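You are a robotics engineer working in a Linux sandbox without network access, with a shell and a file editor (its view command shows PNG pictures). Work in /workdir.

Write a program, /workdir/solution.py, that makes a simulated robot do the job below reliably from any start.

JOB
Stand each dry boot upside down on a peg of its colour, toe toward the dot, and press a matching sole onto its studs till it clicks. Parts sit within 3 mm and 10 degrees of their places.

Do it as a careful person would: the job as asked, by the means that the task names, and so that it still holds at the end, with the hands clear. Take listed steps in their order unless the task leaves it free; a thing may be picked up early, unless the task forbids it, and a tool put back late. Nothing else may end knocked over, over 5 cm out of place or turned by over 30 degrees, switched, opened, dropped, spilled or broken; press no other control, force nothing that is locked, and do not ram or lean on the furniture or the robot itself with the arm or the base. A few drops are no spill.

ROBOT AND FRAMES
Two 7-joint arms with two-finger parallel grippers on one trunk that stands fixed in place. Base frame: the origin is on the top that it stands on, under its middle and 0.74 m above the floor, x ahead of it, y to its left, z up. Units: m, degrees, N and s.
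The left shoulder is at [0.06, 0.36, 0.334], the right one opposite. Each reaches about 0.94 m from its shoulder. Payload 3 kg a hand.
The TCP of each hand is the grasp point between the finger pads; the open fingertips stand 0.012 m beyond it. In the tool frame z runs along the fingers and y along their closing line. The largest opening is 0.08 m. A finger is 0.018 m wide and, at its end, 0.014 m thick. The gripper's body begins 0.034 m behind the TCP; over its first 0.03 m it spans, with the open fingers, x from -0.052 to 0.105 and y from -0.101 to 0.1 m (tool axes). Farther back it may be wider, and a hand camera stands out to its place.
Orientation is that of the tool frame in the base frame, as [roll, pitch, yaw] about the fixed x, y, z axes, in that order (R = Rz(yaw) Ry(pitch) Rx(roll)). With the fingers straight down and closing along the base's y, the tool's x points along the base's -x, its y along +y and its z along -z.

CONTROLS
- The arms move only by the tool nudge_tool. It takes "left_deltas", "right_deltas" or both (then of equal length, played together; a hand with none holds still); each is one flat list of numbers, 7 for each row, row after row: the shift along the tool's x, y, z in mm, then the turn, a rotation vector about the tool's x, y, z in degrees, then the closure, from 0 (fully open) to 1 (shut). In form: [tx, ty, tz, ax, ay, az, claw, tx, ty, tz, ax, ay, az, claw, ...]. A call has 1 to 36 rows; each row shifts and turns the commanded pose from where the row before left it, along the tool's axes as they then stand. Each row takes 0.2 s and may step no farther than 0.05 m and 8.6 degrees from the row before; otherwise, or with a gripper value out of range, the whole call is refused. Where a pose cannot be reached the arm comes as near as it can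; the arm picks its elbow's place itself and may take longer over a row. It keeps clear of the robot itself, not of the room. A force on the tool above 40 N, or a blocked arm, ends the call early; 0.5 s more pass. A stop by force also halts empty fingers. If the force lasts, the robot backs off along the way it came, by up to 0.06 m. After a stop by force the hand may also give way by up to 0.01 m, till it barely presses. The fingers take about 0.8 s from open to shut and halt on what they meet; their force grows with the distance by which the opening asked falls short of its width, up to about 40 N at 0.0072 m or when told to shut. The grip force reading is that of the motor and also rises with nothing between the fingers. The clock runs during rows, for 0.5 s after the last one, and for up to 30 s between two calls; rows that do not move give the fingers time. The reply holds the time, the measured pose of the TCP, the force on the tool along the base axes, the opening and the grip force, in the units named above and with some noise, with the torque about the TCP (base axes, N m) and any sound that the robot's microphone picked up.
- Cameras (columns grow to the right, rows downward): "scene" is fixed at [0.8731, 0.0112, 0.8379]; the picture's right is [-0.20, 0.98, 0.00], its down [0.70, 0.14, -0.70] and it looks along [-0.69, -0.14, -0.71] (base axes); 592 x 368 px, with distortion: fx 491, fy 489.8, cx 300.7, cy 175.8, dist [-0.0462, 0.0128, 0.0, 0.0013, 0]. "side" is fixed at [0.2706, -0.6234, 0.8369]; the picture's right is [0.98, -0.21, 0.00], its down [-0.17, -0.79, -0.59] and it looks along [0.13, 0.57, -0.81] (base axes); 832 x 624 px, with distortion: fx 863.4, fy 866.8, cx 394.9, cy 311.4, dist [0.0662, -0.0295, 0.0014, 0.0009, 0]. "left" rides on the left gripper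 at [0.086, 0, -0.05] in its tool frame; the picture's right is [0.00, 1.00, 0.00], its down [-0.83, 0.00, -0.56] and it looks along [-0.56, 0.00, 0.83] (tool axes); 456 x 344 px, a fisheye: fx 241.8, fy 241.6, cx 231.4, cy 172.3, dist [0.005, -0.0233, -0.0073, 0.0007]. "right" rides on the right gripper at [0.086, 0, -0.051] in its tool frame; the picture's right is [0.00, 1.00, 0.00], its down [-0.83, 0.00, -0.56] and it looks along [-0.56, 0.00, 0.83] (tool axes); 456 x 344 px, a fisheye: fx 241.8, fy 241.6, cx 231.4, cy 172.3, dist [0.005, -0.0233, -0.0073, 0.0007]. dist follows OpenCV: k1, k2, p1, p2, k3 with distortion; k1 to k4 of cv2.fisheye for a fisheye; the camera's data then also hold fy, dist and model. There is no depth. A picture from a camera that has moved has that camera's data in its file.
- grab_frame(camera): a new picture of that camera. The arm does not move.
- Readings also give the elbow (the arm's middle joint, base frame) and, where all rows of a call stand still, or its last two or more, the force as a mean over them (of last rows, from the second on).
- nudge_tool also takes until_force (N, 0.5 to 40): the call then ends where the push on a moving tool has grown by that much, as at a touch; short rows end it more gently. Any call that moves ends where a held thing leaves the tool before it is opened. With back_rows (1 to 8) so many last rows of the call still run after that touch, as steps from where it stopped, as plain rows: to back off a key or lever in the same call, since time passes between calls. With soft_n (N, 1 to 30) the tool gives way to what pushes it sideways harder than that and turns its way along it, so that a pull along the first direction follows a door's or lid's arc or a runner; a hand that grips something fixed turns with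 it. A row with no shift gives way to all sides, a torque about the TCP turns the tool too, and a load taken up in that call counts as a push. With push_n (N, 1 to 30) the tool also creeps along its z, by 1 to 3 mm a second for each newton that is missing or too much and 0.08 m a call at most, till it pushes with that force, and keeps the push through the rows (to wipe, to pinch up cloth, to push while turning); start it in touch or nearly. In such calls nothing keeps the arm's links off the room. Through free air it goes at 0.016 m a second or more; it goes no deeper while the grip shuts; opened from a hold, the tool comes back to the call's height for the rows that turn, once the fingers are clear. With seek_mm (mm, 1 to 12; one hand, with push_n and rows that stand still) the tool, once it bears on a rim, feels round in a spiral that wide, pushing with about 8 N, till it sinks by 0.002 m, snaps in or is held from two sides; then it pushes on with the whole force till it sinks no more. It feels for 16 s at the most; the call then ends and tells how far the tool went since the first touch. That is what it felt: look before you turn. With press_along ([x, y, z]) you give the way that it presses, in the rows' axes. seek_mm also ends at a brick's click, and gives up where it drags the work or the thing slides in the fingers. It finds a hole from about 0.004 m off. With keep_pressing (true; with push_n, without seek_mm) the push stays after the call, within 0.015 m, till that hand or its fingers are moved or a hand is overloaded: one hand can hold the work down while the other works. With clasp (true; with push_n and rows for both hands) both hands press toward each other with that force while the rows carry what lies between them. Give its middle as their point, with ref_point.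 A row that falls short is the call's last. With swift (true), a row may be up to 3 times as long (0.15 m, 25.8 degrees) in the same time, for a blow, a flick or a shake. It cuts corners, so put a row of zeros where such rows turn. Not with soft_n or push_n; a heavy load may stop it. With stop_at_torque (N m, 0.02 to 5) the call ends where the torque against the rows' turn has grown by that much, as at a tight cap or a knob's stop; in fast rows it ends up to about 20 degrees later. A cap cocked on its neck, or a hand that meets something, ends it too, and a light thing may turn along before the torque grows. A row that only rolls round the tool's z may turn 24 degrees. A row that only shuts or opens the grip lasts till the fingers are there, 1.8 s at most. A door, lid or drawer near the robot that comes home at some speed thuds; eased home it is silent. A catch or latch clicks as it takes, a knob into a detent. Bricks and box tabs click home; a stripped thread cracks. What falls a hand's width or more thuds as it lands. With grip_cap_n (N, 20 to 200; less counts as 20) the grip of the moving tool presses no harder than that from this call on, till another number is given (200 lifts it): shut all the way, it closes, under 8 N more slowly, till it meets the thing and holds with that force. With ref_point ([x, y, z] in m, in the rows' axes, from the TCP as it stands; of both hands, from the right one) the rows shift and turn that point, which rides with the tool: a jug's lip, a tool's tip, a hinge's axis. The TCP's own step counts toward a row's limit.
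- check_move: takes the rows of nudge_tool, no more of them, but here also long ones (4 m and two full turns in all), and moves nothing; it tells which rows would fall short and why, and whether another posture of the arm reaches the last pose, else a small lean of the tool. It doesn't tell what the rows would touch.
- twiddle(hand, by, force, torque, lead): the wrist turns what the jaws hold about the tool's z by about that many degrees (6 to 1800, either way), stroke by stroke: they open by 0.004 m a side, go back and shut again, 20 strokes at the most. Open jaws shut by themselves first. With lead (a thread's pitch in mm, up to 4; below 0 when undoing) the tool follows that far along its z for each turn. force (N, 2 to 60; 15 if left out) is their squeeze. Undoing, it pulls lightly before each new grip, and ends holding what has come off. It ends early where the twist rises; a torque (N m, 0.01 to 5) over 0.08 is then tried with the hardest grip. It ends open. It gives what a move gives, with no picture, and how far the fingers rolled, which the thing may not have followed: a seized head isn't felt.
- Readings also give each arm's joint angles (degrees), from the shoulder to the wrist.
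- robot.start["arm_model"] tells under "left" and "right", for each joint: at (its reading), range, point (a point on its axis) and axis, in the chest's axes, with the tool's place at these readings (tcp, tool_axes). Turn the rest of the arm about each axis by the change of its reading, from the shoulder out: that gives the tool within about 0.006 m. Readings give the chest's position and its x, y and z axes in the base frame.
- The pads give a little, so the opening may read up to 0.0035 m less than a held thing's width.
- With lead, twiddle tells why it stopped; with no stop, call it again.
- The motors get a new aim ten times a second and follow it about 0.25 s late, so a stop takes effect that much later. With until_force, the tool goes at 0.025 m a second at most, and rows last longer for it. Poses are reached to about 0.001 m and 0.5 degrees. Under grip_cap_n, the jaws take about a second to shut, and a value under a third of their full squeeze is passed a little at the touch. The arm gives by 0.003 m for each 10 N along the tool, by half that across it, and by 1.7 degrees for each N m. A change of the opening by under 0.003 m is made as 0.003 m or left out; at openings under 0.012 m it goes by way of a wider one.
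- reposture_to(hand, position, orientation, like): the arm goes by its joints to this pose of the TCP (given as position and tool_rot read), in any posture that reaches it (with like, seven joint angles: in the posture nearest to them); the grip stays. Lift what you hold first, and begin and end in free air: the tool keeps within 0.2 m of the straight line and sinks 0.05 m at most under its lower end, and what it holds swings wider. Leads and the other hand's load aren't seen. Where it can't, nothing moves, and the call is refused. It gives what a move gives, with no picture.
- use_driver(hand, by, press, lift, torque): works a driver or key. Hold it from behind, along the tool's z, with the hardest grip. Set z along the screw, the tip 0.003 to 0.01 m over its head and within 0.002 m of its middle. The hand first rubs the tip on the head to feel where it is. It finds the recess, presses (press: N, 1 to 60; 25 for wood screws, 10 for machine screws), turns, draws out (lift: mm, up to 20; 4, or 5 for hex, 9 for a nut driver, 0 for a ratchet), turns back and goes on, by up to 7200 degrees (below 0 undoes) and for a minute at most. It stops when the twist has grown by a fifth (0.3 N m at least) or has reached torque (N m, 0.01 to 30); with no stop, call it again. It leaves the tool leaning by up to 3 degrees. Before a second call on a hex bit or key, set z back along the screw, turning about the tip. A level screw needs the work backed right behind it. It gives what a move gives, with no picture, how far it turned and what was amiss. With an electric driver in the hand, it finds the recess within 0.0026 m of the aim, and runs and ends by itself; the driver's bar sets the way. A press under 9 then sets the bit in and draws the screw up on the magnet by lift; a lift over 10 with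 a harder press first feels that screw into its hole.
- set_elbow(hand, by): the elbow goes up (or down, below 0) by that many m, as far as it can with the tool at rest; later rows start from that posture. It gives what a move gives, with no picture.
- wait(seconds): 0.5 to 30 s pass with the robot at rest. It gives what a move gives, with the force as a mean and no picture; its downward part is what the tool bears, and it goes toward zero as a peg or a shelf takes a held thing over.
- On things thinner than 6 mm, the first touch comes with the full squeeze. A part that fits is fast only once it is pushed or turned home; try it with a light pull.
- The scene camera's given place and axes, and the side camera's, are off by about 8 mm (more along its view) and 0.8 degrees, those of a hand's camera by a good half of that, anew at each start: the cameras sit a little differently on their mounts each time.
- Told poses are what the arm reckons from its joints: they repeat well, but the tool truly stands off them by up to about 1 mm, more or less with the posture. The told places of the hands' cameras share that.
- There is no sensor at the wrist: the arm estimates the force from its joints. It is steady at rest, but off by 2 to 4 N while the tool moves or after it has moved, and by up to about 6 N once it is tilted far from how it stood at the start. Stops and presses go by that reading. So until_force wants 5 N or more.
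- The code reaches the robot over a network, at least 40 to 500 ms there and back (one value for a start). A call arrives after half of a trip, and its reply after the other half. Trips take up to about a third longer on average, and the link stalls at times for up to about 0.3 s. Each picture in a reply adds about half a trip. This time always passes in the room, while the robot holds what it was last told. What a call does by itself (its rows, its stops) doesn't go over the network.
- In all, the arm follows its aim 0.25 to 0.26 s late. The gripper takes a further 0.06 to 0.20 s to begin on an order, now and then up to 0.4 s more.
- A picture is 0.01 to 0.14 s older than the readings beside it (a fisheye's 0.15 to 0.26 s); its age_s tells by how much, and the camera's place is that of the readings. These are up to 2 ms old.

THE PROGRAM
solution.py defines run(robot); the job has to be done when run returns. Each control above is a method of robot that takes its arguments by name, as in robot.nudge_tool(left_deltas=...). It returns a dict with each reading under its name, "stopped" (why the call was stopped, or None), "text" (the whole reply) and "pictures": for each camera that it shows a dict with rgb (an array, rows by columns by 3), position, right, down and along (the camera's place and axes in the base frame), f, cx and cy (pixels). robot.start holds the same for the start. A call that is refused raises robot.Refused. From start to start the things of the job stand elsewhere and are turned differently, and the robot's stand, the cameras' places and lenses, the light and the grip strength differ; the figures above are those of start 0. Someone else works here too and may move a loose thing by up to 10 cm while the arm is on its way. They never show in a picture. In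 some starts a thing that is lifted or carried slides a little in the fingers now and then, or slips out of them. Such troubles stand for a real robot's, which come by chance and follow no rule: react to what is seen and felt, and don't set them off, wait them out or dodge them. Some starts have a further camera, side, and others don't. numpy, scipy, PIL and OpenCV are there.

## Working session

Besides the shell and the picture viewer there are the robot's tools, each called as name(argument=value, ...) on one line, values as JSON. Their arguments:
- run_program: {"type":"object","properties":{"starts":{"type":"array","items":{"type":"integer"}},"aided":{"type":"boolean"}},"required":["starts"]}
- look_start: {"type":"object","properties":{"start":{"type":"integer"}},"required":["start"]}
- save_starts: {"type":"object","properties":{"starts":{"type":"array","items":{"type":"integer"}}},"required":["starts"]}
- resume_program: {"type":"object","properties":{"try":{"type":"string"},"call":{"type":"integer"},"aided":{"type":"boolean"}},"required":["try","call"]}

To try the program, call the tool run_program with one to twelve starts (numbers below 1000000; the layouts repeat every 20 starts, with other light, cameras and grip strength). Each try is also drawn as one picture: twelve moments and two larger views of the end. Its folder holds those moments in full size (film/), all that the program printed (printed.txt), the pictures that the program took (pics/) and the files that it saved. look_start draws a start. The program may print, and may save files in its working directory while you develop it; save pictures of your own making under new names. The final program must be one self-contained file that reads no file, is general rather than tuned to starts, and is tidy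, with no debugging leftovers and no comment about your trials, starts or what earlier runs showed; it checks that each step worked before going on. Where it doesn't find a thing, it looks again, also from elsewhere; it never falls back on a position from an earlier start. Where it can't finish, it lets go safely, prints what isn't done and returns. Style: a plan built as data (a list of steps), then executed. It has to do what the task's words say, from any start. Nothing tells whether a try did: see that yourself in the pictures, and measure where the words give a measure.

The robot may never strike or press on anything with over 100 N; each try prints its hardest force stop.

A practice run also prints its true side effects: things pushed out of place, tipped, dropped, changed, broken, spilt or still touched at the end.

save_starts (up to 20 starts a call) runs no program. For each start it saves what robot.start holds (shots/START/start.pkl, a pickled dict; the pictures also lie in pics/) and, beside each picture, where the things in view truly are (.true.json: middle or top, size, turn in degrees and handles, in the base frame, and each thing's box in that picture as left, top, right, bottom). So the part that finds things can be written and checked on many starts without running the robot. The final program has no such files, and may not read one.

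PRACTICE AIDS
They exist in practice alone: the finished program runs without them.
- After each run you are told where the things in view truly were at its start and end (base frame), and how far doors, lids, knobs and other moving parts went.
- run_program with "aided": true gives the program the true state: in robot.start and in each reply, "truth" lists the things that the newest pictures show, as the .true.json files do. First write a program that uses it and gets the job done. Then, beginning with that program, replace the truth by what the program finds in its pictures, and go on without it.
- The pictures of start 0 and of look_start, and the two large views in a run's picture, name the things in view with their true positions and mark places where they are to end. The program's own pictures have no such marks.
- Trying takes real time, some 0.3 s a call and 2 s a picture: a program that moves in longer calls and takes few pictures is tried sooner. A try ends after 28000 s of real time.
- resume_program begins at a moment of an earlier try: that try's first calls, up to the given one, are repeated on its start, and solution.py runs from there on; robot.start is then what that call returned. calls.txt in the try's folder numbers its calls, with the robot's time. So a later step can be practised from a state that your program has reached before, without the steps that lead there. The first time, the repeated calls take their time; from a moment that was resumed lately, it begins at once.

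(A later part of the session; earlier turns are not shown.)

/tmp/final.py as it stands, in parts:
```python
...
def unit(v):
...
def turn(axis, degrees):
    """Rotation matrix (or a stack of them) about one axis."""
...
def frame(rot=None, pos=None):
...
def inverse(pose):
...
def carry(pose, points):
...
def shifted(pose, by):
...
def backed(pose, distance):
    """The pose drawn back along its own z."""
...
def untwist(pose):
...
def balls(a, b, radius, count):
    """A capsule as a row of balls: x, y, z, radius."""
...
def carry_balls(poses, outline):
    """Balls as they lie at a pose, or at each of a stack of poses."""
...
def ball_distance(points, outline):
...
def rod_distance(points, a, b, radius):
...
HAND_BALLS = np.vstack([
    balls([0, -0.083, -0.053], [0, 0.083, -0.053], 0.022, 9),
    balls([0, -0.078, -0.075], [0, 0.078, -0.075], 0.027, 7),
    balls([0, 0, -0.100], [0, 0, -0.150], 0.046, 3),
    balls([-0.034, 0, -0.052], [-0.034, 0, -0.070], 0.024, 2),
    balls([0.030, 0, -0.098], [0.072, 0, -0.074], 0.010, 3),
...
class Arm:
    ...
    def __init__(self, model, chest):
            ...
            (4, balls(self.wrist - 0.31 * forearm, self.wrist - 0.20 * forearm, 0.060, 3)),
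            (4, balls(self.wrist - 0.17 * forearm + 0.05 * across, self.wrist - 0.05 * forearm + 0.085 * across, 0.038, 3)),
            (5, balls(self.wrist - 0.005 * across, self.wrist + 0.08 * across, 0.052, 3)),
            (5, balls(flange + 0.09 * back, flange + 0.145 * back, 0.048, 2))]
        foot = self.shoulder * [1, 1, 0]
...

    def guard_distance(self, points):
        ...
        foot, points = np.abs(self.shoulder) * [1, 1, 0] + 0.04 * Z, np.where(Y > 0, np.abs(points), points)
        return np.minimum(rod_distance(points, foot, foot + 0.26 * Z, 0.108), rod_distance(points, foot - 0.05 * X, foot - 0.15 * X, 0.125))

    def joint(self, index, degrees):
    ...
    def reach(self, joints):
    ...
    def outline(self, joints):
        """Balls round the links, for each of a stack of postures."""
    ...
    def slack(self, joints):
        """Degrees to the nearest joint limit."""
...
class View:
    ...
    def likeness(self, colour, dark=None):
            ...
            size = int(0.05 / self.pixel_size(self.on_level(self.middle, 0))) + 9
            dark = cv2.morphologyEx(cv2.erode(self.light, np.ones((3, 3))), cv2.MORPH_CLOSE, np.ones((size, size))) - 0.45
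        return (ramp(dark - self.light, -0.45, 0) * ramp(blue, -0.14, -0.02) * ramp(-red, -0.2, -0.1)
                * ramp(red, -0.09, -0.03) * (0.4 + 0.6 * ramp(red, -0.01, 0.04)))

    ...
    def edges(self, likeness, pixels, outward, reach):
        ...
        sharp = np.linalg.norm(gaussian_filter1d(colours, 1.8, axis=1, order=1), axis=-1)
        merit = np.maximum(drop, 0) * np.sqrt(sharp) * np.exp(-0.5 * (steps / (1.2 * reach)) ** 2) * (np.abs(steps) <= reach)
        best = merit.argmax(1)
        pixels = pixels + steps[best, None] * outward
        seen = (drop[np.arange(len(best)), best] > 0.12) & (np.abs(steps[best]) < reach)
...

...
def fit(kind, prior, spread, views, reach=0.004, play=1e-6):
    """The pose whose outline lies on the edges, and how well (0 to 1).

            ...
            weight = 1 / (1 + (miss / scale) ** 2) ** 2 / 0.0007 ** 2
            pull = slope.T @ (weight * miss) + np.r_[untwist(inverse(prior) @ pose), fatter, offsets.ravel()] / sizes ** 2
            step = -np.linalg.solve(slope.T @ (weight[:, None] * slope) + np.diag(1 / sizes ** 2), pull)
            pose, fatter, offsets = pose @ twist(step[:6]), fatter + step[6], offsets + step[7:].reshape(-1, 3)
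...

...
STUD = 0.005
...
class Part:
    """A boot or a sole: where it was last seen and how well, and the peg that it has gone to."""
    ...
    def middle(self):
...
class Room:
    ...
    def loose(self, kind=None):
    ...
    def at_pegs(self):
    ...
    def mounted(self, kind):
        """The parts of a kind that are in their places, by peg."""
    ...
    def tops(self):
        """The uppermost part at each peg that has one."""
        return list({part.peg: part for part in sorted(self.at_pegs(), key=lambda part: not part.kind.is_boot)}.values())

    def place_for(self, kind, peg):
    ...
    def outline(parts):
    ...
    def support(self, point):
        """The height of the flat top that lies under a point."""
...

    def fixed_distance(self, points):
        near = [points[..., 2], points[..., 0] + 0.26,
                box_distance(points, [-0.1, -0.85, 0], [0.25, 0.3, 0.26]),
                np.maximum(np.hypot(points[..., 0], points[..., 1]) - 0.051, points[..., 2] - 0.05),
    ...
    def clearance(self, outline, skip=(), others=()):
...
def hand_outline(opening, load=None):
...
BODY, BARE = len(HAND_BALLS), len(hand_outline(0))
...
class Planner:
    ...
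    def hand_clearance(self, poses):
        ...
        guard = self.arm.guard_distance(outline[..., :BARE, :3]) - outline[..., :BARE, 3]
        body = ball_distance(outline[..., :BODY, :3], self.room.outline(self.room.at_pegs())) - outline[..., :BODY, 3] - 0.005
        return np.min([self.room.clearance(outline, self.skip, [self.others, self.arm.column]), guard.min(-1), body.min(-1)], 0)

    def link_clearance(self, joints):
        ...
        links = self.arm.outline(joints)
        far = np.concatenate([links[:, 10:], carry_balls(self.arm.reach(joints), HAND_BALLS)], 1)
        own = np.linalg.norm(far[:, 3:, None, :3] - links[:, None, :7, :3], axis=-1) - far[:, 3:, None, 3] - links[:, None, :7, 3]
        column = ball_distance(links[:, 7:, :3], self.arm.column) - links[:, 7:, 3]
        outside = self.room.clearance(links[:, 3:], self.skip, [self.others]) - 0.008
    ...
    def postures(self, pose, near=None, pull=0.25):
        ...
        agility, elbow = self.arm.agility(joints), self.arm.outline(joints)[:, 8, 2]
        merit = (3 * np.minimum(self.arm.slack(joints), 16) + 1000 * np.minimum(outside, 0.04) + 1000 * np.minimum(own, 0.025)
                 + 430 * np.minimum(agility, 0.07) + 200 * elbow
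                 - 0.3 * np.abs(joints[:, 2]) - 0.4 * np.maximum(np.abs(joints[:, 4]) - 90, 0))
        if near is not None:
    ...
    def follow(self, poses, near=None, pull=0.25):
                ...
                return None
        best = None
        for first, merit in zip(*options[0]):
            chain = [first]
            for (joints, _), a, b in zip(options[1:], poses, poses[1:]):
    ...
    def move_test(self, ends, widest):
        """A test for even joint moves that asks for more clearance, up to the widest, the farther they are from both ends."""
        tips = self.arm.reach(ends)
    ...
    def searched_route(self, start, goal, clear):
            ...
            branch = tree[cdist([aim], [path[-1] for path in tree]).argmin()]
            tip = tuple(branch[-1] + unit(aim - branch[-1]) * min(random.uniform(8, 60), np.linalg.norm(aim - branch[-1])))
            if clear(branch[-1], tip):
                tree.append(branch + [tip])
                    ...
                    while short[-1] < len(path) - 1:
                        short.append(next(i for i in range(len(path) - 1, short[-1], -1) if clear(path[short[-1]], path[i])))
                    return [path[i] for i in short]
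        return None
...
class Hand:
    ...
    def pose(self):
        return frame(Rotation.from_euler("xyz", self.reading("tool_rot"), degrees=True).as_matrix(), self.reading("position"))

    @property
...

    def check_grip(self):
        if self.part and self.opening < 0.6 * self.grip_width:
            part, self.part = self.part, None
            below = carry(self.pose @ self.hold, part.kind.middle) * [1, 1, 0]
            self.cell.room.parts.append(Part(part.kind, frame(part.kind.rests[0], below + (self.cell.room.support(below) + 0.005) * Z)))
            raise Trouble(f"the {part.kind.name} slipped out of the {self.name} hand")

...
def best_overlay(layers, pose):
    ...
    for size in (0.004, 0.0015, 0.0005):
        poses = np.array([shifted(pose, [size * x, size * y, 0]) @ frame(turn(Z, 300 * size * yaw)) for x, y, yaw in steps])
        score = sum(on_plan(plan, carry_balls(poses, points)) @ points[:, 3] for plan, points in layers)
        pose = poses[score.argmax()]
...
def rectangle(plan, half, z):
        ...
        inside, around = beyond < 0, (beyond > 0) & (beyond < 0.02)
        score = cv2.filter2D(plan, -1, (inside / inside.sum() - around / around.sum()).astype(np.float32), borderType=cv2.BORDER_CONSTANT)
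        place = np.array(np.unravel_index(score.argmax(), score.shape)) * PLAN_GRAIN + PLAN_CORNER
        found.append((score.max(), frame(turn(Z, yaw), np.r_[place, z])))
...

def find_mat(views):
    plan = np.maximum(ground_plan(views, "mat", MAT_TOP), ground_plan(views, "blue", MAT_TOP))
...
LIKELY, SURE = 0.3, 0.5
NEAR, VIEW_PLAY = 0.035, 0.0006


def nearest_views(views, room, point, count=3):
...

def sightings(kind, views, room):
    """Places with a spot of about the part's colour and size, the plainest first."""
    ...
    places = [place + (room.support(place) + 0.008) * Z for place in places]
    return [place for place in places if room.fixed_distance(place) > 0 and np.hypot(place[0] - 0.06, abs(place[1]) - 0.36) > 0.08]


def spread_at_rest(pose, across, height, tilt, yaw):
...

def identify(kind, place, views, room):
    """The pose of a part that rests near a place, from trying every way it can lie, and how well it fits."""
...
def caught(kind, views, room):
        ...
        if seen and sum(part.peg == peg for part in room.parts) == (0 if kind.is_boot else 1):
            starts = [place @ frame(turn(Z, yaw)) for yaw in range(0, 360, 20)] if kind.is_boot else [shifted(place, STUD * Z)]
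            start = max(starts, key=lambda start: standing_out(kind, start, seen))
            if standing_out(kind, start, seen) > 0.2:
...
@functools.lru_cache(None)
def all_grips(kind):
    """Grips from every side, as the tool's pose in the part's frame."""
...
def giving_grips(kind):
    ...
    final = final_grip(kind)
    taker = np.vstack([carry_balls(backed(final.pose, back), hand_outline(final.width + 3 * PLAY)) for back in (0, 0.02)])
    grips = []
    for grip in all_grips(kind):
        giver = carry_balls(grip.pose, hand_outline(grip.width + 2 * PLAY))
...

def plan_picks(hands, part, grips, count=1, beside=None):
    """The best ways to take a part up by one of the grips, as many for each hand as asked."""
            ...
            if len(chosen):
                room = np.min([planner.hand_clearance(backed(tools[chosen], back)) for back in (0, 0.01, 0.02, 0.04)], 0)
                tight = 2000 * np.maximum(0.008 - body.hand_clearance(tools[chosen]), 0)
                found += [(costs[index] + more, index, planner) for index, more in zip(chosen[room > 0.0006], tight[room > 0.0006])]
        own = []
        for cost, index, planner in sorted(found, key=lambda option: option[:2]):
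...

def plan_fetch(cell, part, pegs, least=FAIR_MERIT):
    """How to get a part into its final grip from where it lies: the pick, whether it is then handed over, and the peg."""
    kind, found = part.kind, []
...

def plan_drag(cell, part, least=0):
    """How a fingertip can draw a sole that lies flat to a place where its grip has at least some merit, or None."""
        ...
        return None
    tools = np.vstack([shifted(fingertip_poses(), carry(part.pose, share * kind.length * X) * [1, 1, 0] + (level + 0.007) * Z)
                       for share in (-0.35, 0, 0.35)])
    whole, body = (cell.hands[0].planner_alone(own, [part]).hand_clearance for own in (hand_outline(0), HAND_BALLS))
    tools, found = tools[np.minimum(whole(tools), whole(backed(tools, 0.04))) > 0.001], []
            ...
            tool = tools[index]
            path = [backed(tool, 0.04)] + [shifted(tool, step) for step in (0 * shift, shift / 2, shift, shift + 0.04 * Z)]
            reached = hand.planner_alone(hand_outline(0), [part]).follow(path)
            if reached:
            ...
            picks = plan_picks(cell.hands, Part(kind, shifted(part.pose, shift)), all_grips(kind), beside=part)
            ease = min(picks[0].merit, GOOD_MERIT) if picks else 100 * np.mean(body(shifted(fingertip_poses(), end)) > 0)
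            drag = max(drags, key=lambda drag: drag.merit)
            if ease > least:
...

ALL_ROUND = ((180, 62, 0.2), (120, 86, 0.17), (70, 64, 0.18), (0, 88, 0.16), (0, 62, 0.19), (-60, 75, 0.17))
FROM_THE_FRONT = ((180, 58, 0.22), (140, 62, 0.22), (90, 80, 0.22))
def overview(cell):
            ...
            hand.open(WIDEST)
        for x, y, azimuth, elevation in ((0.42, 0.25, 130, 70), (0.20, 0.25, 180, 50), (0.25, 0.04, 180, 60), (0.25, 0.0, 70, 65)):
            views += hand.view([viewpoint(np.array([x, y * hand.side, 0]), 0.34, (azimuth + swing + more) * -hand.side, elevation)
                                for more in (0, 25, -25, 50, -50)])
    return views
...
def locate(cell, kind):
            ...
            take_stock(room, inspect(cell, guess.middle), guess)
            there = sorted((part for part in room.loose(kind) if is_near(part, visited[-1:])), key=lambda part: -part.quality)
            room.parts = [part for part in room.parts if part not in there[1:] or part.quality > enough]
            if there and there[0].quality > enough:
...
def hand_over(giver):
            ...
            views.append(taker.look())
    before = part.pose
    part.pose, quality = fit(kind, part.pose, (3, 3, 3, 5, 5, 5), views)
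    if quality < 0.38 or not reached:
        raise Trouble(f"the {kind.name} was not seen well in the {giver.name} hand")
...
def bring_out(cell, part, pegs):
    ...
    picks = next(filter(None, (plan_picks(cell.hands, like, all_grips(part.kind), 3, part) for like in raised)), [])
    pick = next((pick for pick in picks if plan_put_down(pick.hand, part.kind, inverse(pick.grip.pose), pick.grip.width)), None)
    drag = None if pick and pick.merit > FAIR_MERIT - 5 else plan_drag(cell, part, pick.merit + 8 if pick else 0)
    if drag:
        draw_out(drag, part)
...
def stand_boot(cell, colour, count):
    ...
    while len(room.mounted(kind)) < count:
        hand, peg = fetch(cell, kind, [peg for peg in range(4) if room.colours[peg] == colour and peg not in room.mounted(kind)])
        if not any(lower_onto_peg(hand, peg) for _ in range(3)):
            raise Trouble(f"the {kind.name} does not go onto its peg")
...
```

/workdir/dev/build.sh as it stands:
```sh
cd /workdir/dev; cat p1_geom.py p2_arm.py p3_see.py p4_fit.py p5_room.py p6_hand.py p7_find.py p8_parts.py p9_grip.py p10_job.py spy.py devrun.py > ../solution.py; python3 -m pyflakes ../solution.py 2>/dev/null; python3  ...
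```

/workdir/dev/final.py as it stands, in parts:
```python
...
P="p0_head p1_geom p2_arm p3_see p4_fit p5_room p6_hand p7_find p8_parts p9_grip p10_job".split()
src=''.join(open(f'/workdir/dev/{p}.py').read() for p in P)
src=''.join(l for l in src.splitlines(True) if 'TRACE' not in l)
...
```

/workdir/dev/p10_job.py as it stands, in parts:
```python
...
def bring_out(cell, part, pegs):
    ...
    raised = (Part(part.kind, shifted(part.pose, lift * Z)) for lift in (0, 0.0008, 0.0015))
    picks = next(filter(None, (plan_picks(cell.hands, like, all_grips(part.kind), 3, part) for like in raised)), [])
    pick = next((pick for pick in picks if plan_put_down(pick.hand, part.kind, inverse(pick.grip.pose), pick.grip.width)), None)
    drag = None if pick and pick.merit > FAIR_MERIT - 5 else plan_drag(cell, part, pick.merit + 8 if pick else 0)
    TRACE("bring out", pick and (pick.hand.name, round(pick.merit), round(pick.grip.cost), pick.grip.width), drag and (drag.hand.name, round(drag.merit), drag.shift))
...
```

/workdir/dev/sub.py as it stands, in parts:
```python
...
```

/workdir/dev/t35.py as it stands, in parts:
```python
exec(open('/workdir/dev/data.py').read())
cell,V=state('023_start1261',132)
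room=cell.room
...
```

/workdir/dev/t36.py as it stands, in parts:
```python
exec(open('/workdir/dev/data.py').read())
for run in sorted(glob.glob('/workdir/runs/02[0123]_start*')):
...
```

```bash
cd /workdir; rm -rf dev_bak23; mkdir dev_bak23; cp dev/p*.py dev_bak23/; cd dev; cat > /tmp/e.py <<'EOF'
exec(open('/workdir/dev/sub.py').read())
sub('p2_arm.py',
('''            (4, balls(self.wrist - 0.17 * forearm + 0.05 * across, self.wrist - 0.05 * forearm + 0.085 * across, 0.038, 3)),
''','''            (4, balls(self.wrist - 0.17 * forearm + 0.05 * across,
                      self.wrist - 0.05 * forearm + 0.085 * across, 0.038, 3)),
'''),
('''0.108), rod_distance(points, foot - 0.05''','''0.108),
                          rod_distance(points, foot - 0.05'''))
sub('p3_see.py',
('''            dark = cv2.morphologyEx(cv2.erode(self.light, np.ones((3, 3))), cv2.MORPH_CLOSE, np.ones((size, size))) - 0.45
''','''            ground = cv2.morphologyEx(cv2.erode(self.light, np.ones((3, 3))), cv2.MORPH_CLOSE, np.ones((size, size)))
            dark = ground - 0.45
'''),
('''        merit = np.maximum(drop, 0) * np.sqrt(sharp) * np.exp(-0.5 * (steps / (1.2 * reach)) ** 2) * (np.abs(steps) <= reach)
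        best = merit.argmax(1)
''','''        near = np.exp(-0.5 * (steps / (1.2 * reach)) ** 2) * (np.abs(steps) <= reach)
        best = (np.maximum(drop, 0) * np.sqrt(sharp) * near).argmax(1)
'''))
sub('p4_fit.py',
('''            pull = slope.T @ (weight * miss) + np.r_[untwist(inverse(prior) @ pose), fatter, offsets.ravel()] / sizes ** 2
''','''            off_prior = np.r_[untwist(inverse(prior) @ pose), fatter, offsets.ravel()]
            pull = slope.T @ (weight * miss) + off_prior / sizes ** 2
'''))
sub('p5_room.py',
('''        return list({part.peg: part for part in sorted(self.at_pegs(), key=lambda part: not part.kind.is_boot)}.values())
''','''        soles_last = sorted(self.at_pegs(), key=lambda part: not part.kind.is_boot)
        return list({part.peg: part for part in soles_last}.values())
'''),
('''    def fixed_distance(self, points):
''','''    def fixed_distance(self, points):
        """Distance to the table, the wall, the things at the side, the robot's pole, the mat and the block."""
'''),
('''        body = ball_distance(outline[..., :BODY, :3], self.room.outline(self.room.at_pegs())) - outline[..., :BODY, 3] - 0.005
        return np.min([self.room.clearance(outline, self.skip, [self.others, self.arm.column]), guard.min(-1), body.min(-1)], 0)
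''','''        standing = self.room.outline(self.room.at_pegs())
        body = ball_distance(outline[..., :BODY, :3], standing) - outline[..., :BODY, 3] - 0.005
        whole = self.room.clearance(outline, self.skip, [self.others, self.arm.column])
        return np.min([whole, guard.min(-1), body.min(-1)], 0)
'''),
('''        far = np.concatenate([links[:, 10:], carry_balls(self.arm.reach(joints), HAND_BALLS)], 1)
        own = np.linalg.norm(far[:, 3:, None, :3] - links[:, None, :7, :3], axis=-1) - far[:, 3:, None, 3] - links[:, None, :7, 3]
''','''        lower = np.concatenate([links[:, 13:], carry_balls(self.arm.reach(joints), HAND_BALLS)], 1)[:, :, None]
        upper = links[:, None, :7]
        own = np.linalg.norm(lower[..., :3] - upper[..., :3], axis=-1) - lower[..., 3] - upper[..., 3]
'''),
('''        merit = (3 * np.minimum(self.arm.slack(joints), 16) + 1000 * np.minimum(outside, 0.04) + 1000 * np.minimum(own, 0.025)
                 + 430 * np.minimum(agility, 0.07) + 200 * elbow
''','''        merit = (3 * np.minimum(self.arm.slack(joints), 16) + 1000 * np.minimum(outside, 0.04)
                 + 1000 * np.minimum(own, 0.025) + 430 * np.minimum(agility, 0.07) + 200 * elbow
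'''),
('''"""A test for even joint moves that asks for more clearance, up to the widest, the farther they are from both ends."""''',
 '''"""A test for even joint moves; the farther from both ends, the more clearance it asks, up to the widest."""'''),
('''            tip = tuple(branch[-1] + unit(aim - branch[-1]) * min(random.uniform(8, 60), np.linalg.norm(aim - branch[-1])))
''','''            stride = min(random.uniform(8, 60), np.linalg.norm(aim - branch[-1]))
            tip = tuple(branch[-1] + stride * unit(aim - branch[-1]))
'''),
('''                        short.append(next(i for i in range(len(path) - 1, short[-1], -1) if clear(path[short[-1]], path[i])))
''','''                        later = range(len(path) - 1, short[-1], -1)
                        short.append(next(i for i in later if clear(path[short[-1]], path[i])))
'''))
sub('p6_hand.py',
('''        return frame(Rotation.from_euler("xyz", self.reading("tool_rot"), degrees=True).as_matrix(), self.reading("position"))
''','''        rot = Rotation.from_euler("xyz", self.reading("tool_rot"), degrees=True).as_matrix()
        return frame(rot, self.reading("position"))
'''),
('''    def check_grip(self):
        if self.part and self.opening < 0.6 * self.grip_width:
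            part, self.part = self.part, None
''','''    def check_grip(self):
        """If the fingers have run empty, reckon that their part lies beneath them."""
        if self.part and self.opening < 0.6 * self.grip_width:
            room, part, self.part = self.cell.room, self.part, None
'''),
('''            self.cell.room.parts.append(Part(part.kind, frame(part.kind.rests[0], below + (self.cell.room.support(below) + 0.005) * Z)))
''','''            room.parts.append(Part(part.kind, frame(part.kind.rests[0], below + (room.support(below) + 0.005) * Z)))
'''))
sub('p7_find.py',
('''        poses = np.array([shifted(pose, [size * x, size * y, 0]) @ frame(turn(Z, 300 * size * yaw)) for x, y, yaw in steps])
''','''        poses = np.array([shifted(pose, [x, y, 0]) @ frame(turn(Z, 300 * yaw)) for x, y, yaw in size * steps])
'''),
('''        score = cv2.filter2D(plan, -1, (inside / inside.sum() - around / around.sum()).astype(np.float32), borderType=cv2.BORDER_CONSTANT)
''','''        stencil = (inside / inside.sum() - around / around.sum()).astype(np.float32)
        score = cv2.filter2D(plan, -1, stencil, borderType=cv2.BORDER_CONSTANT)
'''))
sub('p8_parts.py',
('''    return [place for place in places if room.fixed_distance(place) > 0 and np.hypot(place[0] - 0.06, abs(place[1]) - 0.36) > 0.08]
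''','''    return [place for place in places
            if room.fixed_distance(place) > 0 and np.linalg.norm(np.abs(place[:2]) - ARM_FOOT) > 0.08]
'''),
('''NEAR, VIEW_PLAY = 0.035, 0.0006
''','''NEAR, VIEW_PLAY = 0.035, 0.0006
ARM_FOOT = 0.06, 0.36
'''),
('''            starts = [place @ frame(turn(Z, yaw)) for yaw in range(0, 360, 20)] if kind.is_boot else [shifted(place, STUD * Z)]
''','''            turned = [place @ frame(turn(Z, yaw)) for yaw in range(0, 360, 20)]
            starts = turned if kind.is_boot else [shifted(place, STUD * Z)]
'''))
sub('p9_grip.py',
('''    taker = np.vstack([carry_balls(backed(final.pose, back), hand_outline(final.width + 3 * PLAY)) for back in (0, 0.02)])
''','''    taker = np.vstack([carry_balls(backed(final.pose, back), hand_outline(final.width + 3 * PLAY))
                       for back in (0, 0.02)])
'''),
('''                room = np.min([planner.hand_clearance(backed(tools[chosen], back)) for back in (0, 0.01, 0.02, 0.04)], 0)
                tight = 2000 * np.maximum(0.008 - body.hand_clearance(tools[chosen]), 0)
                found += [(costs[index] + more, index, planner) for index, more in zip(chosen[room > 0.0006], tight[room > 0.0006])]
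''','''                way_in = [backed(tools[chosen], back) for back in (0, 0.01, 0.02, 0.04)]
                clear = np.min([planner.hand_clearance(poses) for poses in way_in], 0) > 0.0006
                tight = 2000 * np.maximum(0.008 - body.hand_clearance(tools[chosen]), 0)
                found += [(costs[index] + more, index, planner) for index, more in zip(chosen[clear], tight[clear])]
'''),
('''    best = None
    for (forward, height), roll, yaw in itertools.product(((0.05, 0.15), (0.09, 0.19), (0.15, 0.2)), rolls, (0, 25, -25)):
''','''    places, best = ((0.05, 0.15), (0.09, 0.19), (0.15, 0.2)), None
    for (forward, height), roll, yaw in itertools.product(places, rolls, (0, 25, -25)):
'''),
('''"""How to get a part into its final grip from where it lies: the pick, whether it is then handed over, and the peg."""''',
 '''"""How to get a part into its final grip: the pick, whether it is then handed over, and the peg; or None."""'''),
('''    tools = np.vstack([shifted(fingertip_poses(), carry(part.pose, share * kind.length * X) * [1, 1, 0] + (level + 0.007) * Z)
                       for share in (-0.35, 0, 0.35)])
''','''    spots = carry(part.pose, np.outer([-0.35, 0, 0.35], kind.length * X)) * [1, 1, 0] + (level + 0.007) * Z
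    tools = np.vstack([shifted(fingertip_poses(), spot) for spot in spots])
'''),
('''            path = [backed(tool, 0.04)] + [shifted(tool, step) for step in (0 * shift, shift / 2, shift, shift + 0.04 * Z)]
''','''            path = [backed(tool, 0.04), tool] + [shifted(tool, step) for step in (shift / 2, shift, shift + 0.04 * Z)]
'''),
('''            ease = min(picks[0].merit, GOOD_MERIT) if picks else 100 * np.mean(body(shifted(fingertip_poses(), end)) > 0)
''','''            roomy = np.mean(body(shifted(fingertip_poses(), end)) > 0)
            ease = min(picks[0].merit, GOOD_MERIT) if picks else 100 * roomy
'''))
sub('p10_job.py',
('''ALL_ROUND = (''','''# Viewpoints of the left hand, mirrored for the right: x, y, azimuth, elevation over the table;
# azimuth, elevation, distance round the block.
OVER_THE_TABLE = ((0.42, 0.25, 130, 70), (0.20, 0.25, 180, 50), (0.25, 0.04, 180, 60), (0.25, 0.0, 70, 65))
ALL_ROUND = ('''),
('''        for x, y, azimuth, elevation in ((0.42, 0.25, 130, 70), (0.20, 0.25, 180, 50), (0.25, 0.04, 180, 60), (0.25, 0.0, 70, 65)):
            views += hand.view([viewpoint(np.array([x, y * hand.side, 0]), 0.34, (azimuth + swing + more) * -hand.side, elevation)
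''','''        for x, y, azimuth, elevation in OVER_THE_TABLE:
            target = np.array([x, y * hand.side, 0])
            views += hand.view([viewpoint(target, 0.34, (azimuth + swing + more) * -hand.side, elevation)
'''),
('''            there = sorted((part for part in room.loose(kind) if is_near(part, visited[-1:])), key=lambda part: -part.quality)
''','''            there = [part for part in room.loose(kind) if is_near(part, visited[-1:])]
            there.sort(key=lambda part: -part.quality)
'''),
('''    pick = next((pick for pick in picks if plan_put_down(pick.hand, part.kind, inverse(pick.grip.pose), pick.grip.width)), None)
''','''    pick = next((pick for pick in picks
                 if plan_put_down(pick.hand, part.kind, inverse(pick.grip.pose), pick.grip.width)), None)
'''),
('''        hand, peg = fetch(cell, kind, [peg for peg in range(4) if room.colours[peg] == colour and peg not in room.mounted(kind)])
''','''        free = [peg for peg in range(4) if room.colours[peg] == colour and peg not in room.mounted(kind)]
        hand, peg = fetch(cell, kind, free)
'''),
('''    before = part.pose
    part.pose, quality = fit(kind, part.pose, (3, 3, 3, 5, 5, 5), views)
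''','''    before = part.pose  # TRACE
    part.pose, quality = fit(kind, part.pose, (3, 3, 3, 5, 5, 5), views)
'''))
EOF
python3 /tmp/e.py; bash build.sh; python3 final.py /tmp/final.py; awk 'length>120{print FNR": "$0}' /tmp/final.py
cat > t37.py <<'EOF'
# old and new sources must plan and fit alike
import pickle,sys
def load(d):
    g={}; src=open('/workdir/dev/data.py').read().replace("/workdir/dev/{p}.py",d+"/{p}.py"); exec(src,g); return g
out=[]
for d in ('/workdir/dev_bak23','/workdir/dev'):
    g=load(d); np=g['np']; res=[]
    cell,V=g['state']('023_start1261',81); room=cell.room
    part=min(room.loose(g['BROWN']),key=lambda p:p.middle[1])
    dr=g['plan_drag'](cell,part); res.append((dr.merit,dr.shift,dr.joints))
    res.append(g['identify'](g['BROWN'],part.middle,V[80:82],room)[1])
    res.append([p.round(4) for p in g['sightings'](g['BLACK'],V[:8],room)])
    res.append(g['find_mat'](V[:8])[:3,3])
    cell,V=g['state']('023_start1261',22); room=cell.room
    for p in room.loose(g['PINK']):
        pl=g['plan_fetch'](cell,p,[2,3]); res.append(pl and (pl[0].merit,pl[0].joints))
    h=cell.hands[0]; pl=h.planner(); goal=h.home_joints; res.append(pl.searched_route(tuple(h.joints),tuple(goal),pl.move_test(np.array([h.joints,goal]),0.01)))
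    out.append(repr(res))
print(out[0]==out[1]); print(out[1][:600])
cell,V=g['state']('023_start1261',132); part=cell.room.loose(g['BLACK'])[0]
for lift in (0,0.0008,0.0015): print([(p.hand.name,round(p.merit),p.grip.width) for p in g['plan_picks'](cell.hands,g['Part'](part.kind,g['shifted'](part.pose,lift*g['Z'])),g['all_grips'](part.kind),3,part)])
EOF
python3 t37.py
```

```text
True
[(np.float64(263.8217741686827), array([0.035 , 0.0606, 0.    ]), array([ 40.8968,  51.7591,  35.2714, 100.4447,  -9.5468,  26.0178, -79.    ])), np.float64(0.9279131048976131), [array([ 0.268, -0.184,  0.008]), array([ 0.418, -0.064,  0.017]), array([ 0.288, -0.284,  0.017]), array([0.298, 0.158, 0.017]), array([0.334, 0.172, 0.017]), array([0.   , 0.3  , 0.008]), array([ 0.422, -0.174,  0.017]), array([ 0.334, -0.246,  0.017]), array([ 0.378, -0.002,  0.017]), array([ 0.332, -0.15 ,  0.017]), array([0.34 , 0.05 , 0.017]), array([ 0.376, -0.118,  0.017]), array([ 0.398, -0.198,  0.017]), arra
[('right', 214, 0.024), ('left', 164, 0.024)]
[('right', 215, 0.024), ('left', 209, 0.044), ('right', 195, 0.044), ('left', 175, 0.044), ('left', 166, 0.024), ('right', 132, 0.044)]
[('right', 218, 0.024), ('left', 209, 0.044), ('right', 195, 0.044), ('left', 174, 0.044), ('left', 170, 0.024), ('right', 132, 0.044)]
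```

```bash
cd /workdir/dev; cat > /tmp/e.py <<'EOF'
exec(open('/workdir/dev/sub.py').read())
sub('p10_job.py',
('''    picks = next(filter(None, (plan_picks(cell.hands, like, all_grips(part.kind), 3, part) for like in raised)), [])
    pick = next((pick for pick in picks
''','''    pick = next((pick for like in raised for pick in plan_picks(cell.hands, like, all_grips(part.kind), 3, part)
'''))
EOF
python3 /tmp/e.py; bash build.sh; sed -n '/^def bring_out/,/^def fetch/p' p10_job.py; cat > t38.py <<'EOF'
exec(open('/workdir/dev/data.py').read())
def pick_up(pick,part): print('pick',pick.hand.name,round(pick.merit),pick.grip.width, round(1000*pick.hand.planner(hand_outline(pick.grip.width+2*PLAY),skip=[part]).hand_clearance(part.pose@pick.grip.pose),2))
def put_down(*a): pass
def draw_out(*a): print('drag')
for i in (130,132,134):
    cell,V=state('023_start1261',i); t=time.time()
    bring_out(cell,cell.room.loose(BLACK)[0],[0]); print(round(time.time()-t,1))
EOF
python3 t38.py
```

```text
def bring_out(cell, part, pegs):
    """Lay a part that lies awkwardly onto the mat, or first draw it out of a place too tight for a grip."""
    raised = (Part(part.kind, shifted(part.pose, lift * Z)) for lift in (0, 0.0008, 0.0015))
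    pick = next((pick for like in raised for pick in plan_picks(cell.hands, like, all_grips(part.kind), 3, part)
                 if plan_put_down(pick.hand, part.kind, inverse(pick.grip.pose), pick.grip.width)), None)
    drag = None if pick and pick.merit > FAIR_MERIT - 5 else plan_drag(cell, part, pick.merit + 8 if pick else 0)
    TRACE("bring out", pick and (pick.hand.name, round(pick.merit), round(pick.grip.cost), pick.grip.width), drag and (drag.hand.name, round(drag.merit), drag.shift))
    if drag:
        draw_out(drag, part)
    elif pick:
        pick_up(pick, part)
        put_down(pick.hand, pegs)
    else:
        raise Trouble(f"neither hand gets at the {part.kind.name}")


def fetch(cell, kind, pegs):
pick left 207 0.044 -0.05
2.2
pick left 209 0.044 0.24
2.2
pick left 204 0.044 1.14
1.7
```

run_program(starts=[1500,1521,1542,1567,1589,1610,1632,1653,1675,1698,1719,1736], aided=true)

```text
start 1500: the program ran to its end; ended at 1045 s after 627 calls; force stops 0; side effects: none; picture: runs/024_start1500/film.png
truly, at the start (base frame, m): dry blue boot middle [0.222, -0.254, 0.02], turned 17.0 degrees; dry blue boot middle [0.316, 0.088, 0.02], turned -120.0 degrees; dry pink boot middle [0.318, -0.186, 0.018], turned 66.0 degrees; dry pink boot middle [0.228, 0.153, 0.018], turned 106.0 degrees; large black sole middle [0.119, 0.052, 0.006], turned -173.0 degrees; large black sole middle [0.406, -0.088, 0.006], turned 121.0 degrees; small brown sole middle [0.343, 0.25, 0.006], turned -23.0 degrees; small brown sole middle [0.123, -0.217, 0.006], turned 94.0 degrees; small work board middle [0.275, -0.05, 0.005], turned 90.0 degrees; peg block middle [0.227, -0.05, 0.04], turned 90.0 degrees
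truly, at the end (base frame, m): dry blue boot middle [0.223, -0.117, 0.072], turned 90.0 degrees; dry blue boot middle [0.222, -0.073, 0.072], turned 90.0 degrees; dry pink boot middle [0.221, 0.016, 0.068], turned 91.0 degrees; dry pink boot middle [0.221, -0.029, 0.068], turned 89.0 degrees; large black sole middle [0.224, -0.073, 0.095], turned 91.0 degrees; large black sole middle [0.225, -0.117, 0.095], turned 90.0 degrees; small brown sole middle [0.222, 0.016, 0.086], turned 90.0 degrees; small brown sole middle [0.223, -0.029, 0.086], turned 89.0 degrees

start 1521: the program ran to its end; ended at 993 s after 581 calls; force stops 1, the hardest at 40 N; side effects: none; picture: runs/024_start1521/film.png
truly, at the start (base frame, m): dry blue boot middle [0.322, -0.254, 0.02], turned 17.0 degrees; dry blue boot middle [0.416, 0.088, 0.02], turned -120.0 degrees; dry pink boot middle [0.418, -0.186, 0.018], turned 66.0 degrees; dry pink boot middle [0.328, 0.153, 0.018], turned 107.0 degrees; large black sole middle [0.415, -0.067, 0.015], turned 148.0 degrees; large black sole middle [0.266, -0.184, 0.012], turned 47.0 degrees; small brown sole middle [0.216, -0.063, 0.006], turned 69.0 degrees; small brown sole middle [0.199, -0.316, 0.006], turned -83.0 degrees; small work board middle [0.375, -0.05, 0.005], turned 90.0 degrees; peg block middle [0.327, -0.05, 0.04], turned 90.0 degrees
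truly, at the end (base frame, m): dry blue boot middle [0.324, -0.072, 0.072], turned 91.0 degrees; dry blue boot middle [0.324, -0.117, 0.072], turned 90.0 degrees; dry pink boot middle [0.322, -0.028, 0.068], turned 90.0 degrees; dry pink boot middle [0.322, 0.016, 0.068], turned 89.0 degrees; large black sole middle [0.326, -0.071, 0.095], turned 90.0 degrees; large black sole middle [0.326, -0.117, 0.095], turned 90.0 degrees; small brown sole middle [0.324, -0.028, 0.086], turned 90.0 degrees; small brown sole middle [0.324, 0.016, 0.086], turned 90.0 degrees; clay doughnut middle [0.21, -0.63, 0.009], turned -90.0 degrees

start 1542: the program ran to its end; ended at 984 s after 596 calls; force stops 0; side effects: none; picture: runs/024_start1542/film.png
truly, at the start (base frame, m): dry blue boot middle [0.222, -0.204, 0.02], turned 17.0 degrees; dry blue boot middle [0.316, 0.138, 0.02], turned -120.0 degrees; dry pink boot middle [0.318, -0.136, 0.018], turned 66.0 degrees; dry pink boot middle [0.228, 0.203, 0.018], turned 107.0 degrees; large black sole middle [0.404, 0.117, 0.006], turned -130.0 degrees; large black sole middle [0.384, 0.028, 0.011], turned 132.0 degrees; small brown sole middle [0.115, 0.124, 0.006], turned -96.0 degrees; small brown sole middle [0.426, -0.187, 0.006], turned 85.0 degrees; small work board middle [0.275, 0.0, 0.005], turned 90.0 degrees
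truly, at the end (base frame, m): dry blue boot middle [0.223, -0.066, 0.072], turned 90.0 degrees; dry blue boot middle [0.223, -0.022, 0.072], turned 88.0 degrees; dry pink boot middle [0.222, 0.022, 0.068], turned 90.0 degrees; dry pink boot middle [0.221, 0.066, 0.068], turned 90.0 degrees; large black sole middle [0.225, -0.022, 0.095], turned 90.0 degrees; large black sole middle [0.225, -0.067, 0.095], turned 90.0 degrees; small brown sole middle [0.223, 0.022, 0.086], turned 90.0 degrees; small brown sole middle [0.222, 0.066, 0.087], turned 90.0 degrees

start 1567: the program ran to its end; ended at 1348 s after 682 calls; force stops 0; side effects: none; picture: runs/024_start1567/film.png
truly, at the start (base frame, m): dry blue boot middle [0.222, -0.304, 0.02], turned 17.0 degrees; dry blue boot middle [0.316, 0.038, 0.02], turned -120.0 degrees; dry pink boot middle [0.318, -0.236, 0.018], turned 66.0 degrees; dry pink boot middle [0.228, 0.103, 0.018], turned 106.0 degrees; large black sole middle [0.311, -0.167, 0.015], turned 81.0 degrees; large black sole middle [0.123, -0.152, 0.006], turned -126.0 degrees; small brown sole middle [0.313, -0.069, 0.015], turned -123.0 degrees; small brown sole middle [0.203, -0.421, 0.006], turned -110.0 degrees; clay doughnut middle [0.11, -0.68, 0.009], turned -90.0 degrees; small work board middle [0.275, -0.1, 0.005], turned 90.0 degrees; peg block middle [0.227, -0.1, 0.04], turned 90.0 degrees; charm tin middle [0.1, -0.77, 0.01], turned 80.0 degrees
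truly, at the end (base frame, m): dry blue boot middle [0.222, -0.166, 0.072], turned 90.0 degrees; dry blue boot middle [0.223, -0.122, 0.072], turned 89.0 degrees; dry pink boot middle [0.221, -0.079, 0.068], turned 89.0 degrees; dry pink boot middle [0.221, -0.034, 0.068], turned 90.0 degrees; large black sole middle [0.311, -0.167, 0.015], turned 81.0 degrees; large black sole middle [0.225, -0.123, 0.095], turned 90.0 degrees; small brown sole middle [0.223, -0.034, 0.086], turned 90.0 degrees; small brown sole middle [0.223, -0.079, 0.086], turned 90.0 degrees

start 1589: the program ran to its end; ended at 1128 s after 628 calls; force stops 0; side effects: none; picture: runs/024_start1589/film.png
truly, at the start (base frame, m): dry blue boot middle [0.272, -0.204, 0.02], turned 17.0 degrees; dry blue boot middle [0.366, 0.138, 0.02], turned -120.0 degrees; dry pink boot middle [0.368, -0.136, 0.018], turned 66.0 degrees; dry pink boot middle [0.278, 0.203, 0.018], turned 106.0 degrees; large black sole middle [0.355, 0.067, 0.015], turned -157.0 degrees; large black sole middle [0.163, -0.073, 0.006], turned -50.0 degrees; small brown sole middle [0.174, 0.156, 0.006], turned -139.0 degrees; small brown sole middle [0.374, -0.027, 0.015], turned -44.0 degrees
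truly, at the end (base frame, m): dry blue boot middle [0.273, -0.066, 0.072], turned 89.0 degrees; dry blue boot middle [0.273, -0.022, 0.072], turned 89.0 degrees; dry pink boot middle [0.272, 0.022, 0.068], turned 90.0 degrees; dry pink boot middle [0.272, 0.066, 0.068], turned 90.0 degrees; large black sole middle [0.275, -0.066, 0.095], turned 90.0 degrees; large black sole middle [0.275, -0.022, 0.095], turned 90.0 degrees; small brown sole middle [0.273, 0.066, 0.086], turned 89.0 degrees; small brown sole middle [0.274, 0.022, 0.086], turned 90.0 degrees

start 1610: the program ran to its end; ended at 1267 s after 691 calls; force stops 0; side effects: none; picture: runs/024_start1610/film.png
truly, at the start (base frame, m): dry blue boot middle [0.172, -0.154, 0.02], turned 17.0 degrees; dry blue boot middle [0.266, 0.188, 0.02], turned -120.0 degrees; dry pink boot middle [0.268, -0.086, 0.018], turned 66.0 degrees; dry pink boot middle [0.178, 0.253, 0.018], turned 106.0 degrees; large black sole middle [0.283, -0.019, 0.015], turned 80.0 degrees; large black sole middle [0.192, -0.275, 0.006], turned -169.0 degrees; small brown sole middle [0.092, 0.151, 0.006], turned 9.0 degrees; small brown sole middle [0.271, 0.09, 0.015], turned 38.0 degrees
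truly, at the end (base frame, m): dry blue boot middle [0.172, 0.028, 0.072], turned 89.0 degrees; dry blue boot middle [0.172, -0.015, 0.072], turned 89.0 degrees; dry pink boot middle [0.171, 0.073, 0.068], turned 91.0 degrees; dry pink boot middle [0.171, 0.117, 0.068], turned 90.0 degrees; large black sole middle [0.174, -0.016, 0.095], turned 90.0 degrees; large black sole middle [0.172, 0.028, 0.096], turned 90.0 degrees; small brown sole middle [0.173, 0.074, 0.086], turned 90.0 degrees; small brown sole middle [0.173, 0.117, 0.086], turned 90.0 degrees

start 1632: the program ran to its end; ended at 865 s after 610 calls; force stops 0; side effects: none; picture: runs/024_start1632/film.png
truly, at the start (base frame, m): dry blue boot middle [0.272, -0.204, 0.02], turned 17.0 degrees; dry blue boot middle [0.366, 0.138, 0.02], turned -120.0 degrees; dry pink boot middle [0.368, -0.136, 0.018], turned 66.0 degrees; dry pink boot middle [0.278, 0.203, 0.018], turned 107.0 degrees; large black sole middle [0.433, -0.044, 0.012], turned -82.0 degrees; large black sole middle [0.419, 0.041, 0.015], turned 72.0 degrees; small brown sole middle [0.458, 0.229, 0.006], turned -149.0 degrees; small brown sole middle [0.147, -0.214, 0.006], turned 26.0 degrees; small work board middle [0.325, 0.0, 0.005], turned 90.0 degrees; peg block middle [0.277, 0.0, 0.04], turned 90.0 degrees
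truly, at the end (base frame, m): dry blue boot middle [0.273, -0.067, 0.072], turned 89.0 degrees; dry blue boot middle [0.273, -0.023, 0.072], turned 89.0 degrees; dry pink boot middle [0.272, 0.065, 0.068], turned 88.0 degrees; dry pink boot middle [0.272, 0.021, 0.068], turned 88.0 degrees; large black sole middle [0.275, -0.068, 0.095], turned 90.0 degrees; large black sole middle [0.275, -0.023, 0.095], turned 90.0 degrees; small brown sole middle [0.273, 0.02, 0.086], turned 90.0 degrees; small brown sole middle [0.273, 0.064, 0.086], turned 90.0 degrees

start 1653: the program ran to its end; ended at 1074 s after 645 calls; force stops 0; side effects: none; picture: runs/024_start1653/film.png
truly, at the start (base frame, m): dry blue boot middle [0.222, -0.104, 0.02], turned 17.0 degrees; dry blue boot middle [0.316, 0.238, 0.02], turned -120.0 degrees; dry pink boot middle [0.318, -0.036, 0.018], turned 66.0 degrees; dry pink boot middle [0.228, 0.303, 0.018], turned 106.0 degrees; large black sole middle [0.221, 0.227, 0.015], turned 109.0 degrees; large black sole middle [0.107, -0.195, 0.006], turned 167.0 degrees; small brown sole middle [0.36, 0.034, 0.015], turned -104.0 degrees; small brown sole middle [0.421, -0.126, 0.006], turned 166.0 degrees; small work board middle [0.275, 0.1, 0.005], turned 90.0 degrees
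truly, at the end (base frame, m): dry blue boot middle [0.223, 0.034, 0.072], turned 89.0 degrees; dry blue boot middle [0.222, 0.079, 0.072], turned 90.0 degrees; dry pink boot middle [0.221, 0.123, 0.068], turned 90.0 degrees; dry pink boot middle [0.221, 0.167, 0.068], turned 90.0 degrees; large black sole middle [0.225, 0.034, 0.095], turned 90.0 degrees; large black sole middle [0.224, 0.079, 0.095], turned 90.0 degrees; small brown sole middle [0.223, 0.123, 0.086], turned 90.0 degrees; small brown sole middle [0.223, 0.167, 0.086], turned 90.0 degrees

start 1675: the program ran to its end; ended at 1123 s after 646 calls; force stops 0; side effects: none; picture: runs/024_start1675/film.png
truly, at the start (base frame, m): dry blue boot middle [0.222, -0.254, 0.02], turned 17.0 degrees; dry blue boot middle [0.316, 0.088, 0.02], turned -120.0 degrees; dry pink boot middle [0.318, -0.186, 0.018], turned 66.0 degrees; dry pink boot middle [0.228, 0.153, 0.018], turned 106.0 degrees; large black sole middle [0.416, 0.21, 0.006], turned 0.0 degrees; large black sole middle [0.289, -0.354, 0.006], turned 144.0 degrees; small brown sole middle [0.143, -0.157, 0.006], turned 10.0 degrees; small brown sole middle [0.123, 0.014, 0.006], turned 162.0 degrees; small work board middle [0.275, -0.05, 0.005], turned 90.0 degrees; peg block middle [0.227, -0.05, 0.04], turned 90.0 degrees
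truly, at the end (base frame, m): dry blue boot middle [0.223, -0.116, 0.072], turned 90.0 degrees; dry blue boot middle [0.222, -0.073, 0.072], turned 89.0 degrees; dry pink boot middle [0.221, 0.016, 0.068], turned 90.0 degrees; dry pink boot middle [0.221, -0.029, 0.068], turned 89.0 degrees; large black sole middle [0.224, -0.073, 0.095], turned 90.0 degrees; large black sole middle [0.224, -0.117, 0.095], turned 91.0 degrees; small brown sole middle [0.222, -0.029, 0.086], turned 89.0 degrees; small brown sole middle [0.222, 0.016, 0.086], turned 90.0 degrees

start 1698: the program ran to its end; ended at 810 s after 575 calls; force stops 0; side effects: none; picture: runs/024_start1698/film.png
truly, at the start (base frame, m): dry blue boot middle [0.272, -0.304, 0.02], turned 17.0 degrees; dry blue boot middle [0.366, 0.038, 0.02], turned -120.0 degrees; dry pink boot middle [0.368, -0.236, 0.018], turned 66.0 degrees; dry pink boot middle [0.278, 0.103, 0.018], turned 106.0 degrees; large black sole middle [0.185, -0.134, 0.006], turned 44.0 degrees; large black sole middle [0.414, -0.162, 0.015], turned 180.0 degrees; small brown sole middle [0.454, 0.152, 0.006], turned 126.0 degrees; small brown sole middle [0.471, -0.281, 0.006], turned -72.0 degrees; small work board middle [0.325, -0.1, 0.005], turned 90.0 degrees; peg block middle [0.277, -0.1, 0.04], turned 90.0 degrees; clay doughnut middle [0.16, -0.68, 0.009], turned -90.0 degrees
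truly, at the end (base frame, m): dry blue boot middle [0.273, -0.123, 0.072], turned 88.0 degrees; dry blue boot middle [0.273, -0.167, 0.072], turned 89.0 degrees; dry pink boot middle [0.272, -0.079, 0.068], turned 89.0 degrees; dry pink boot middle [0.272, -0.034, 0.068], turned 91.0 degrees; large black sole middle [0.275, -0.167, 0.095], turned 90.0 degrees; large black sole middle [0.275, -0.123, 0.095], turned 90.0 degrees; small brown sole middle [0.273, -0.079, 0.086], turned 90.0 degrees; small brown sole middle [0.273, -0.034, 0.086], turned 90.0 degrees

start 1719: the program ran to its end; ended at 1133 s after 667 calls; force stops 0; side effects: none; picture: runs/024_start1719/film.png
truly, at the start (base frame, m): dry blue boot middle [0.222, -0.154, 0.02], turned 17.0 degrees; dry blue boot middle [0.316, 0.188, 0.02], turned -120.0 degrees; dry pink boot middle [0.318, -0.086, 0.018], turned 66.0 degrees; dry pink boot middle [0.228, 0.253, 0.018], turned 106.0 degrees; large black sole middle [0.336, 0.341, 0.006], turned -144.0 degrees; large black sole middle [0.131, 0.103, 0.006], turned -5.0 degrees; small brown sole middle [0.418, 0.011, 0.006], turned 140.0 degrees; small brown sole middle [0.127, 0.009, 0.006], turned -96.0 degrees
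truly, at the end (base frame, m): dry blue boot middle [0.223, -0.015, 0.072], turned 90.0 degrees; dry blue boot middle [0.222, 0.029, 0.072], turned 91.0 degrees; dry pink boot middle [0.221, 0.073, 0.068], turned 90.0 degrees; dry pink boot middle [0.221, 0.117, 0.068], turned 90.0 degrees; large black sole middle [0.223, 0.029, 0.096], turned 90.0 degrees; large black sole middle [0.225, -0.016, 0.095], turned 90.0 degrees; small brown sole middle [0.223, 0.073, 0.086], turned 90.0 degrees; small brown sole middle [0.223, 0.117, 0.086], turned 90.0 degrees

start 1736: the program ran to its end; ended at 1299 s after 708 calls; force stops 0; side effects: none; picture: runs/024_start1736/film.png
truly, at the start (base frame, m): dry blue boot middle [0.222, -0.154, 0.02], turned 17.0 degrees; dry blue boot middle [0.316, 0.188, 0.02], turned -120.0 degrees; dry pink boot middle [0.318, -0.086, 0.018], turned 66.0 degrees; dry pink boot middle [0.228, 0.253, 0.018], turned 107.0 degrees; large black sole middle [0.1, 0.235, 0.006], turned 124.0 degrees; large black sole middle [0.415, 0.021, 0.006], turned 110.0 degrees; small brown sole middle [0.39, 0.169, 0.01], turned -138.0 degrees; small brown sole middle [0.148, 0.038, 0.006], turned 102.0 degrees
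truly, at the end (base frame, m): dry blue boot middle [0.222, -0.016, 0.072], turned 89.0 degrees; dry blue boot middle [0.223, 0.028, 0.072], turned 89.0 degrees; dry pink boot middle [0.221, 0.073, 0.068], turned 90.0 degrees; dry pink boot middle [0.221, 0.117, 0.068], turned 90.0 degrees; large black sole middle [0.225, 0.028, 0.095], turned 89.0 degrees; large black sole middle [0.223, -0.016, 0.095], turned 90.0 degrees; small brown sole middle [0.223, 0.073, 0.086], turned 90.0 degrees; small brown sole middle [0.223, 0.117, 0.086], turned 90.0 degrees
```

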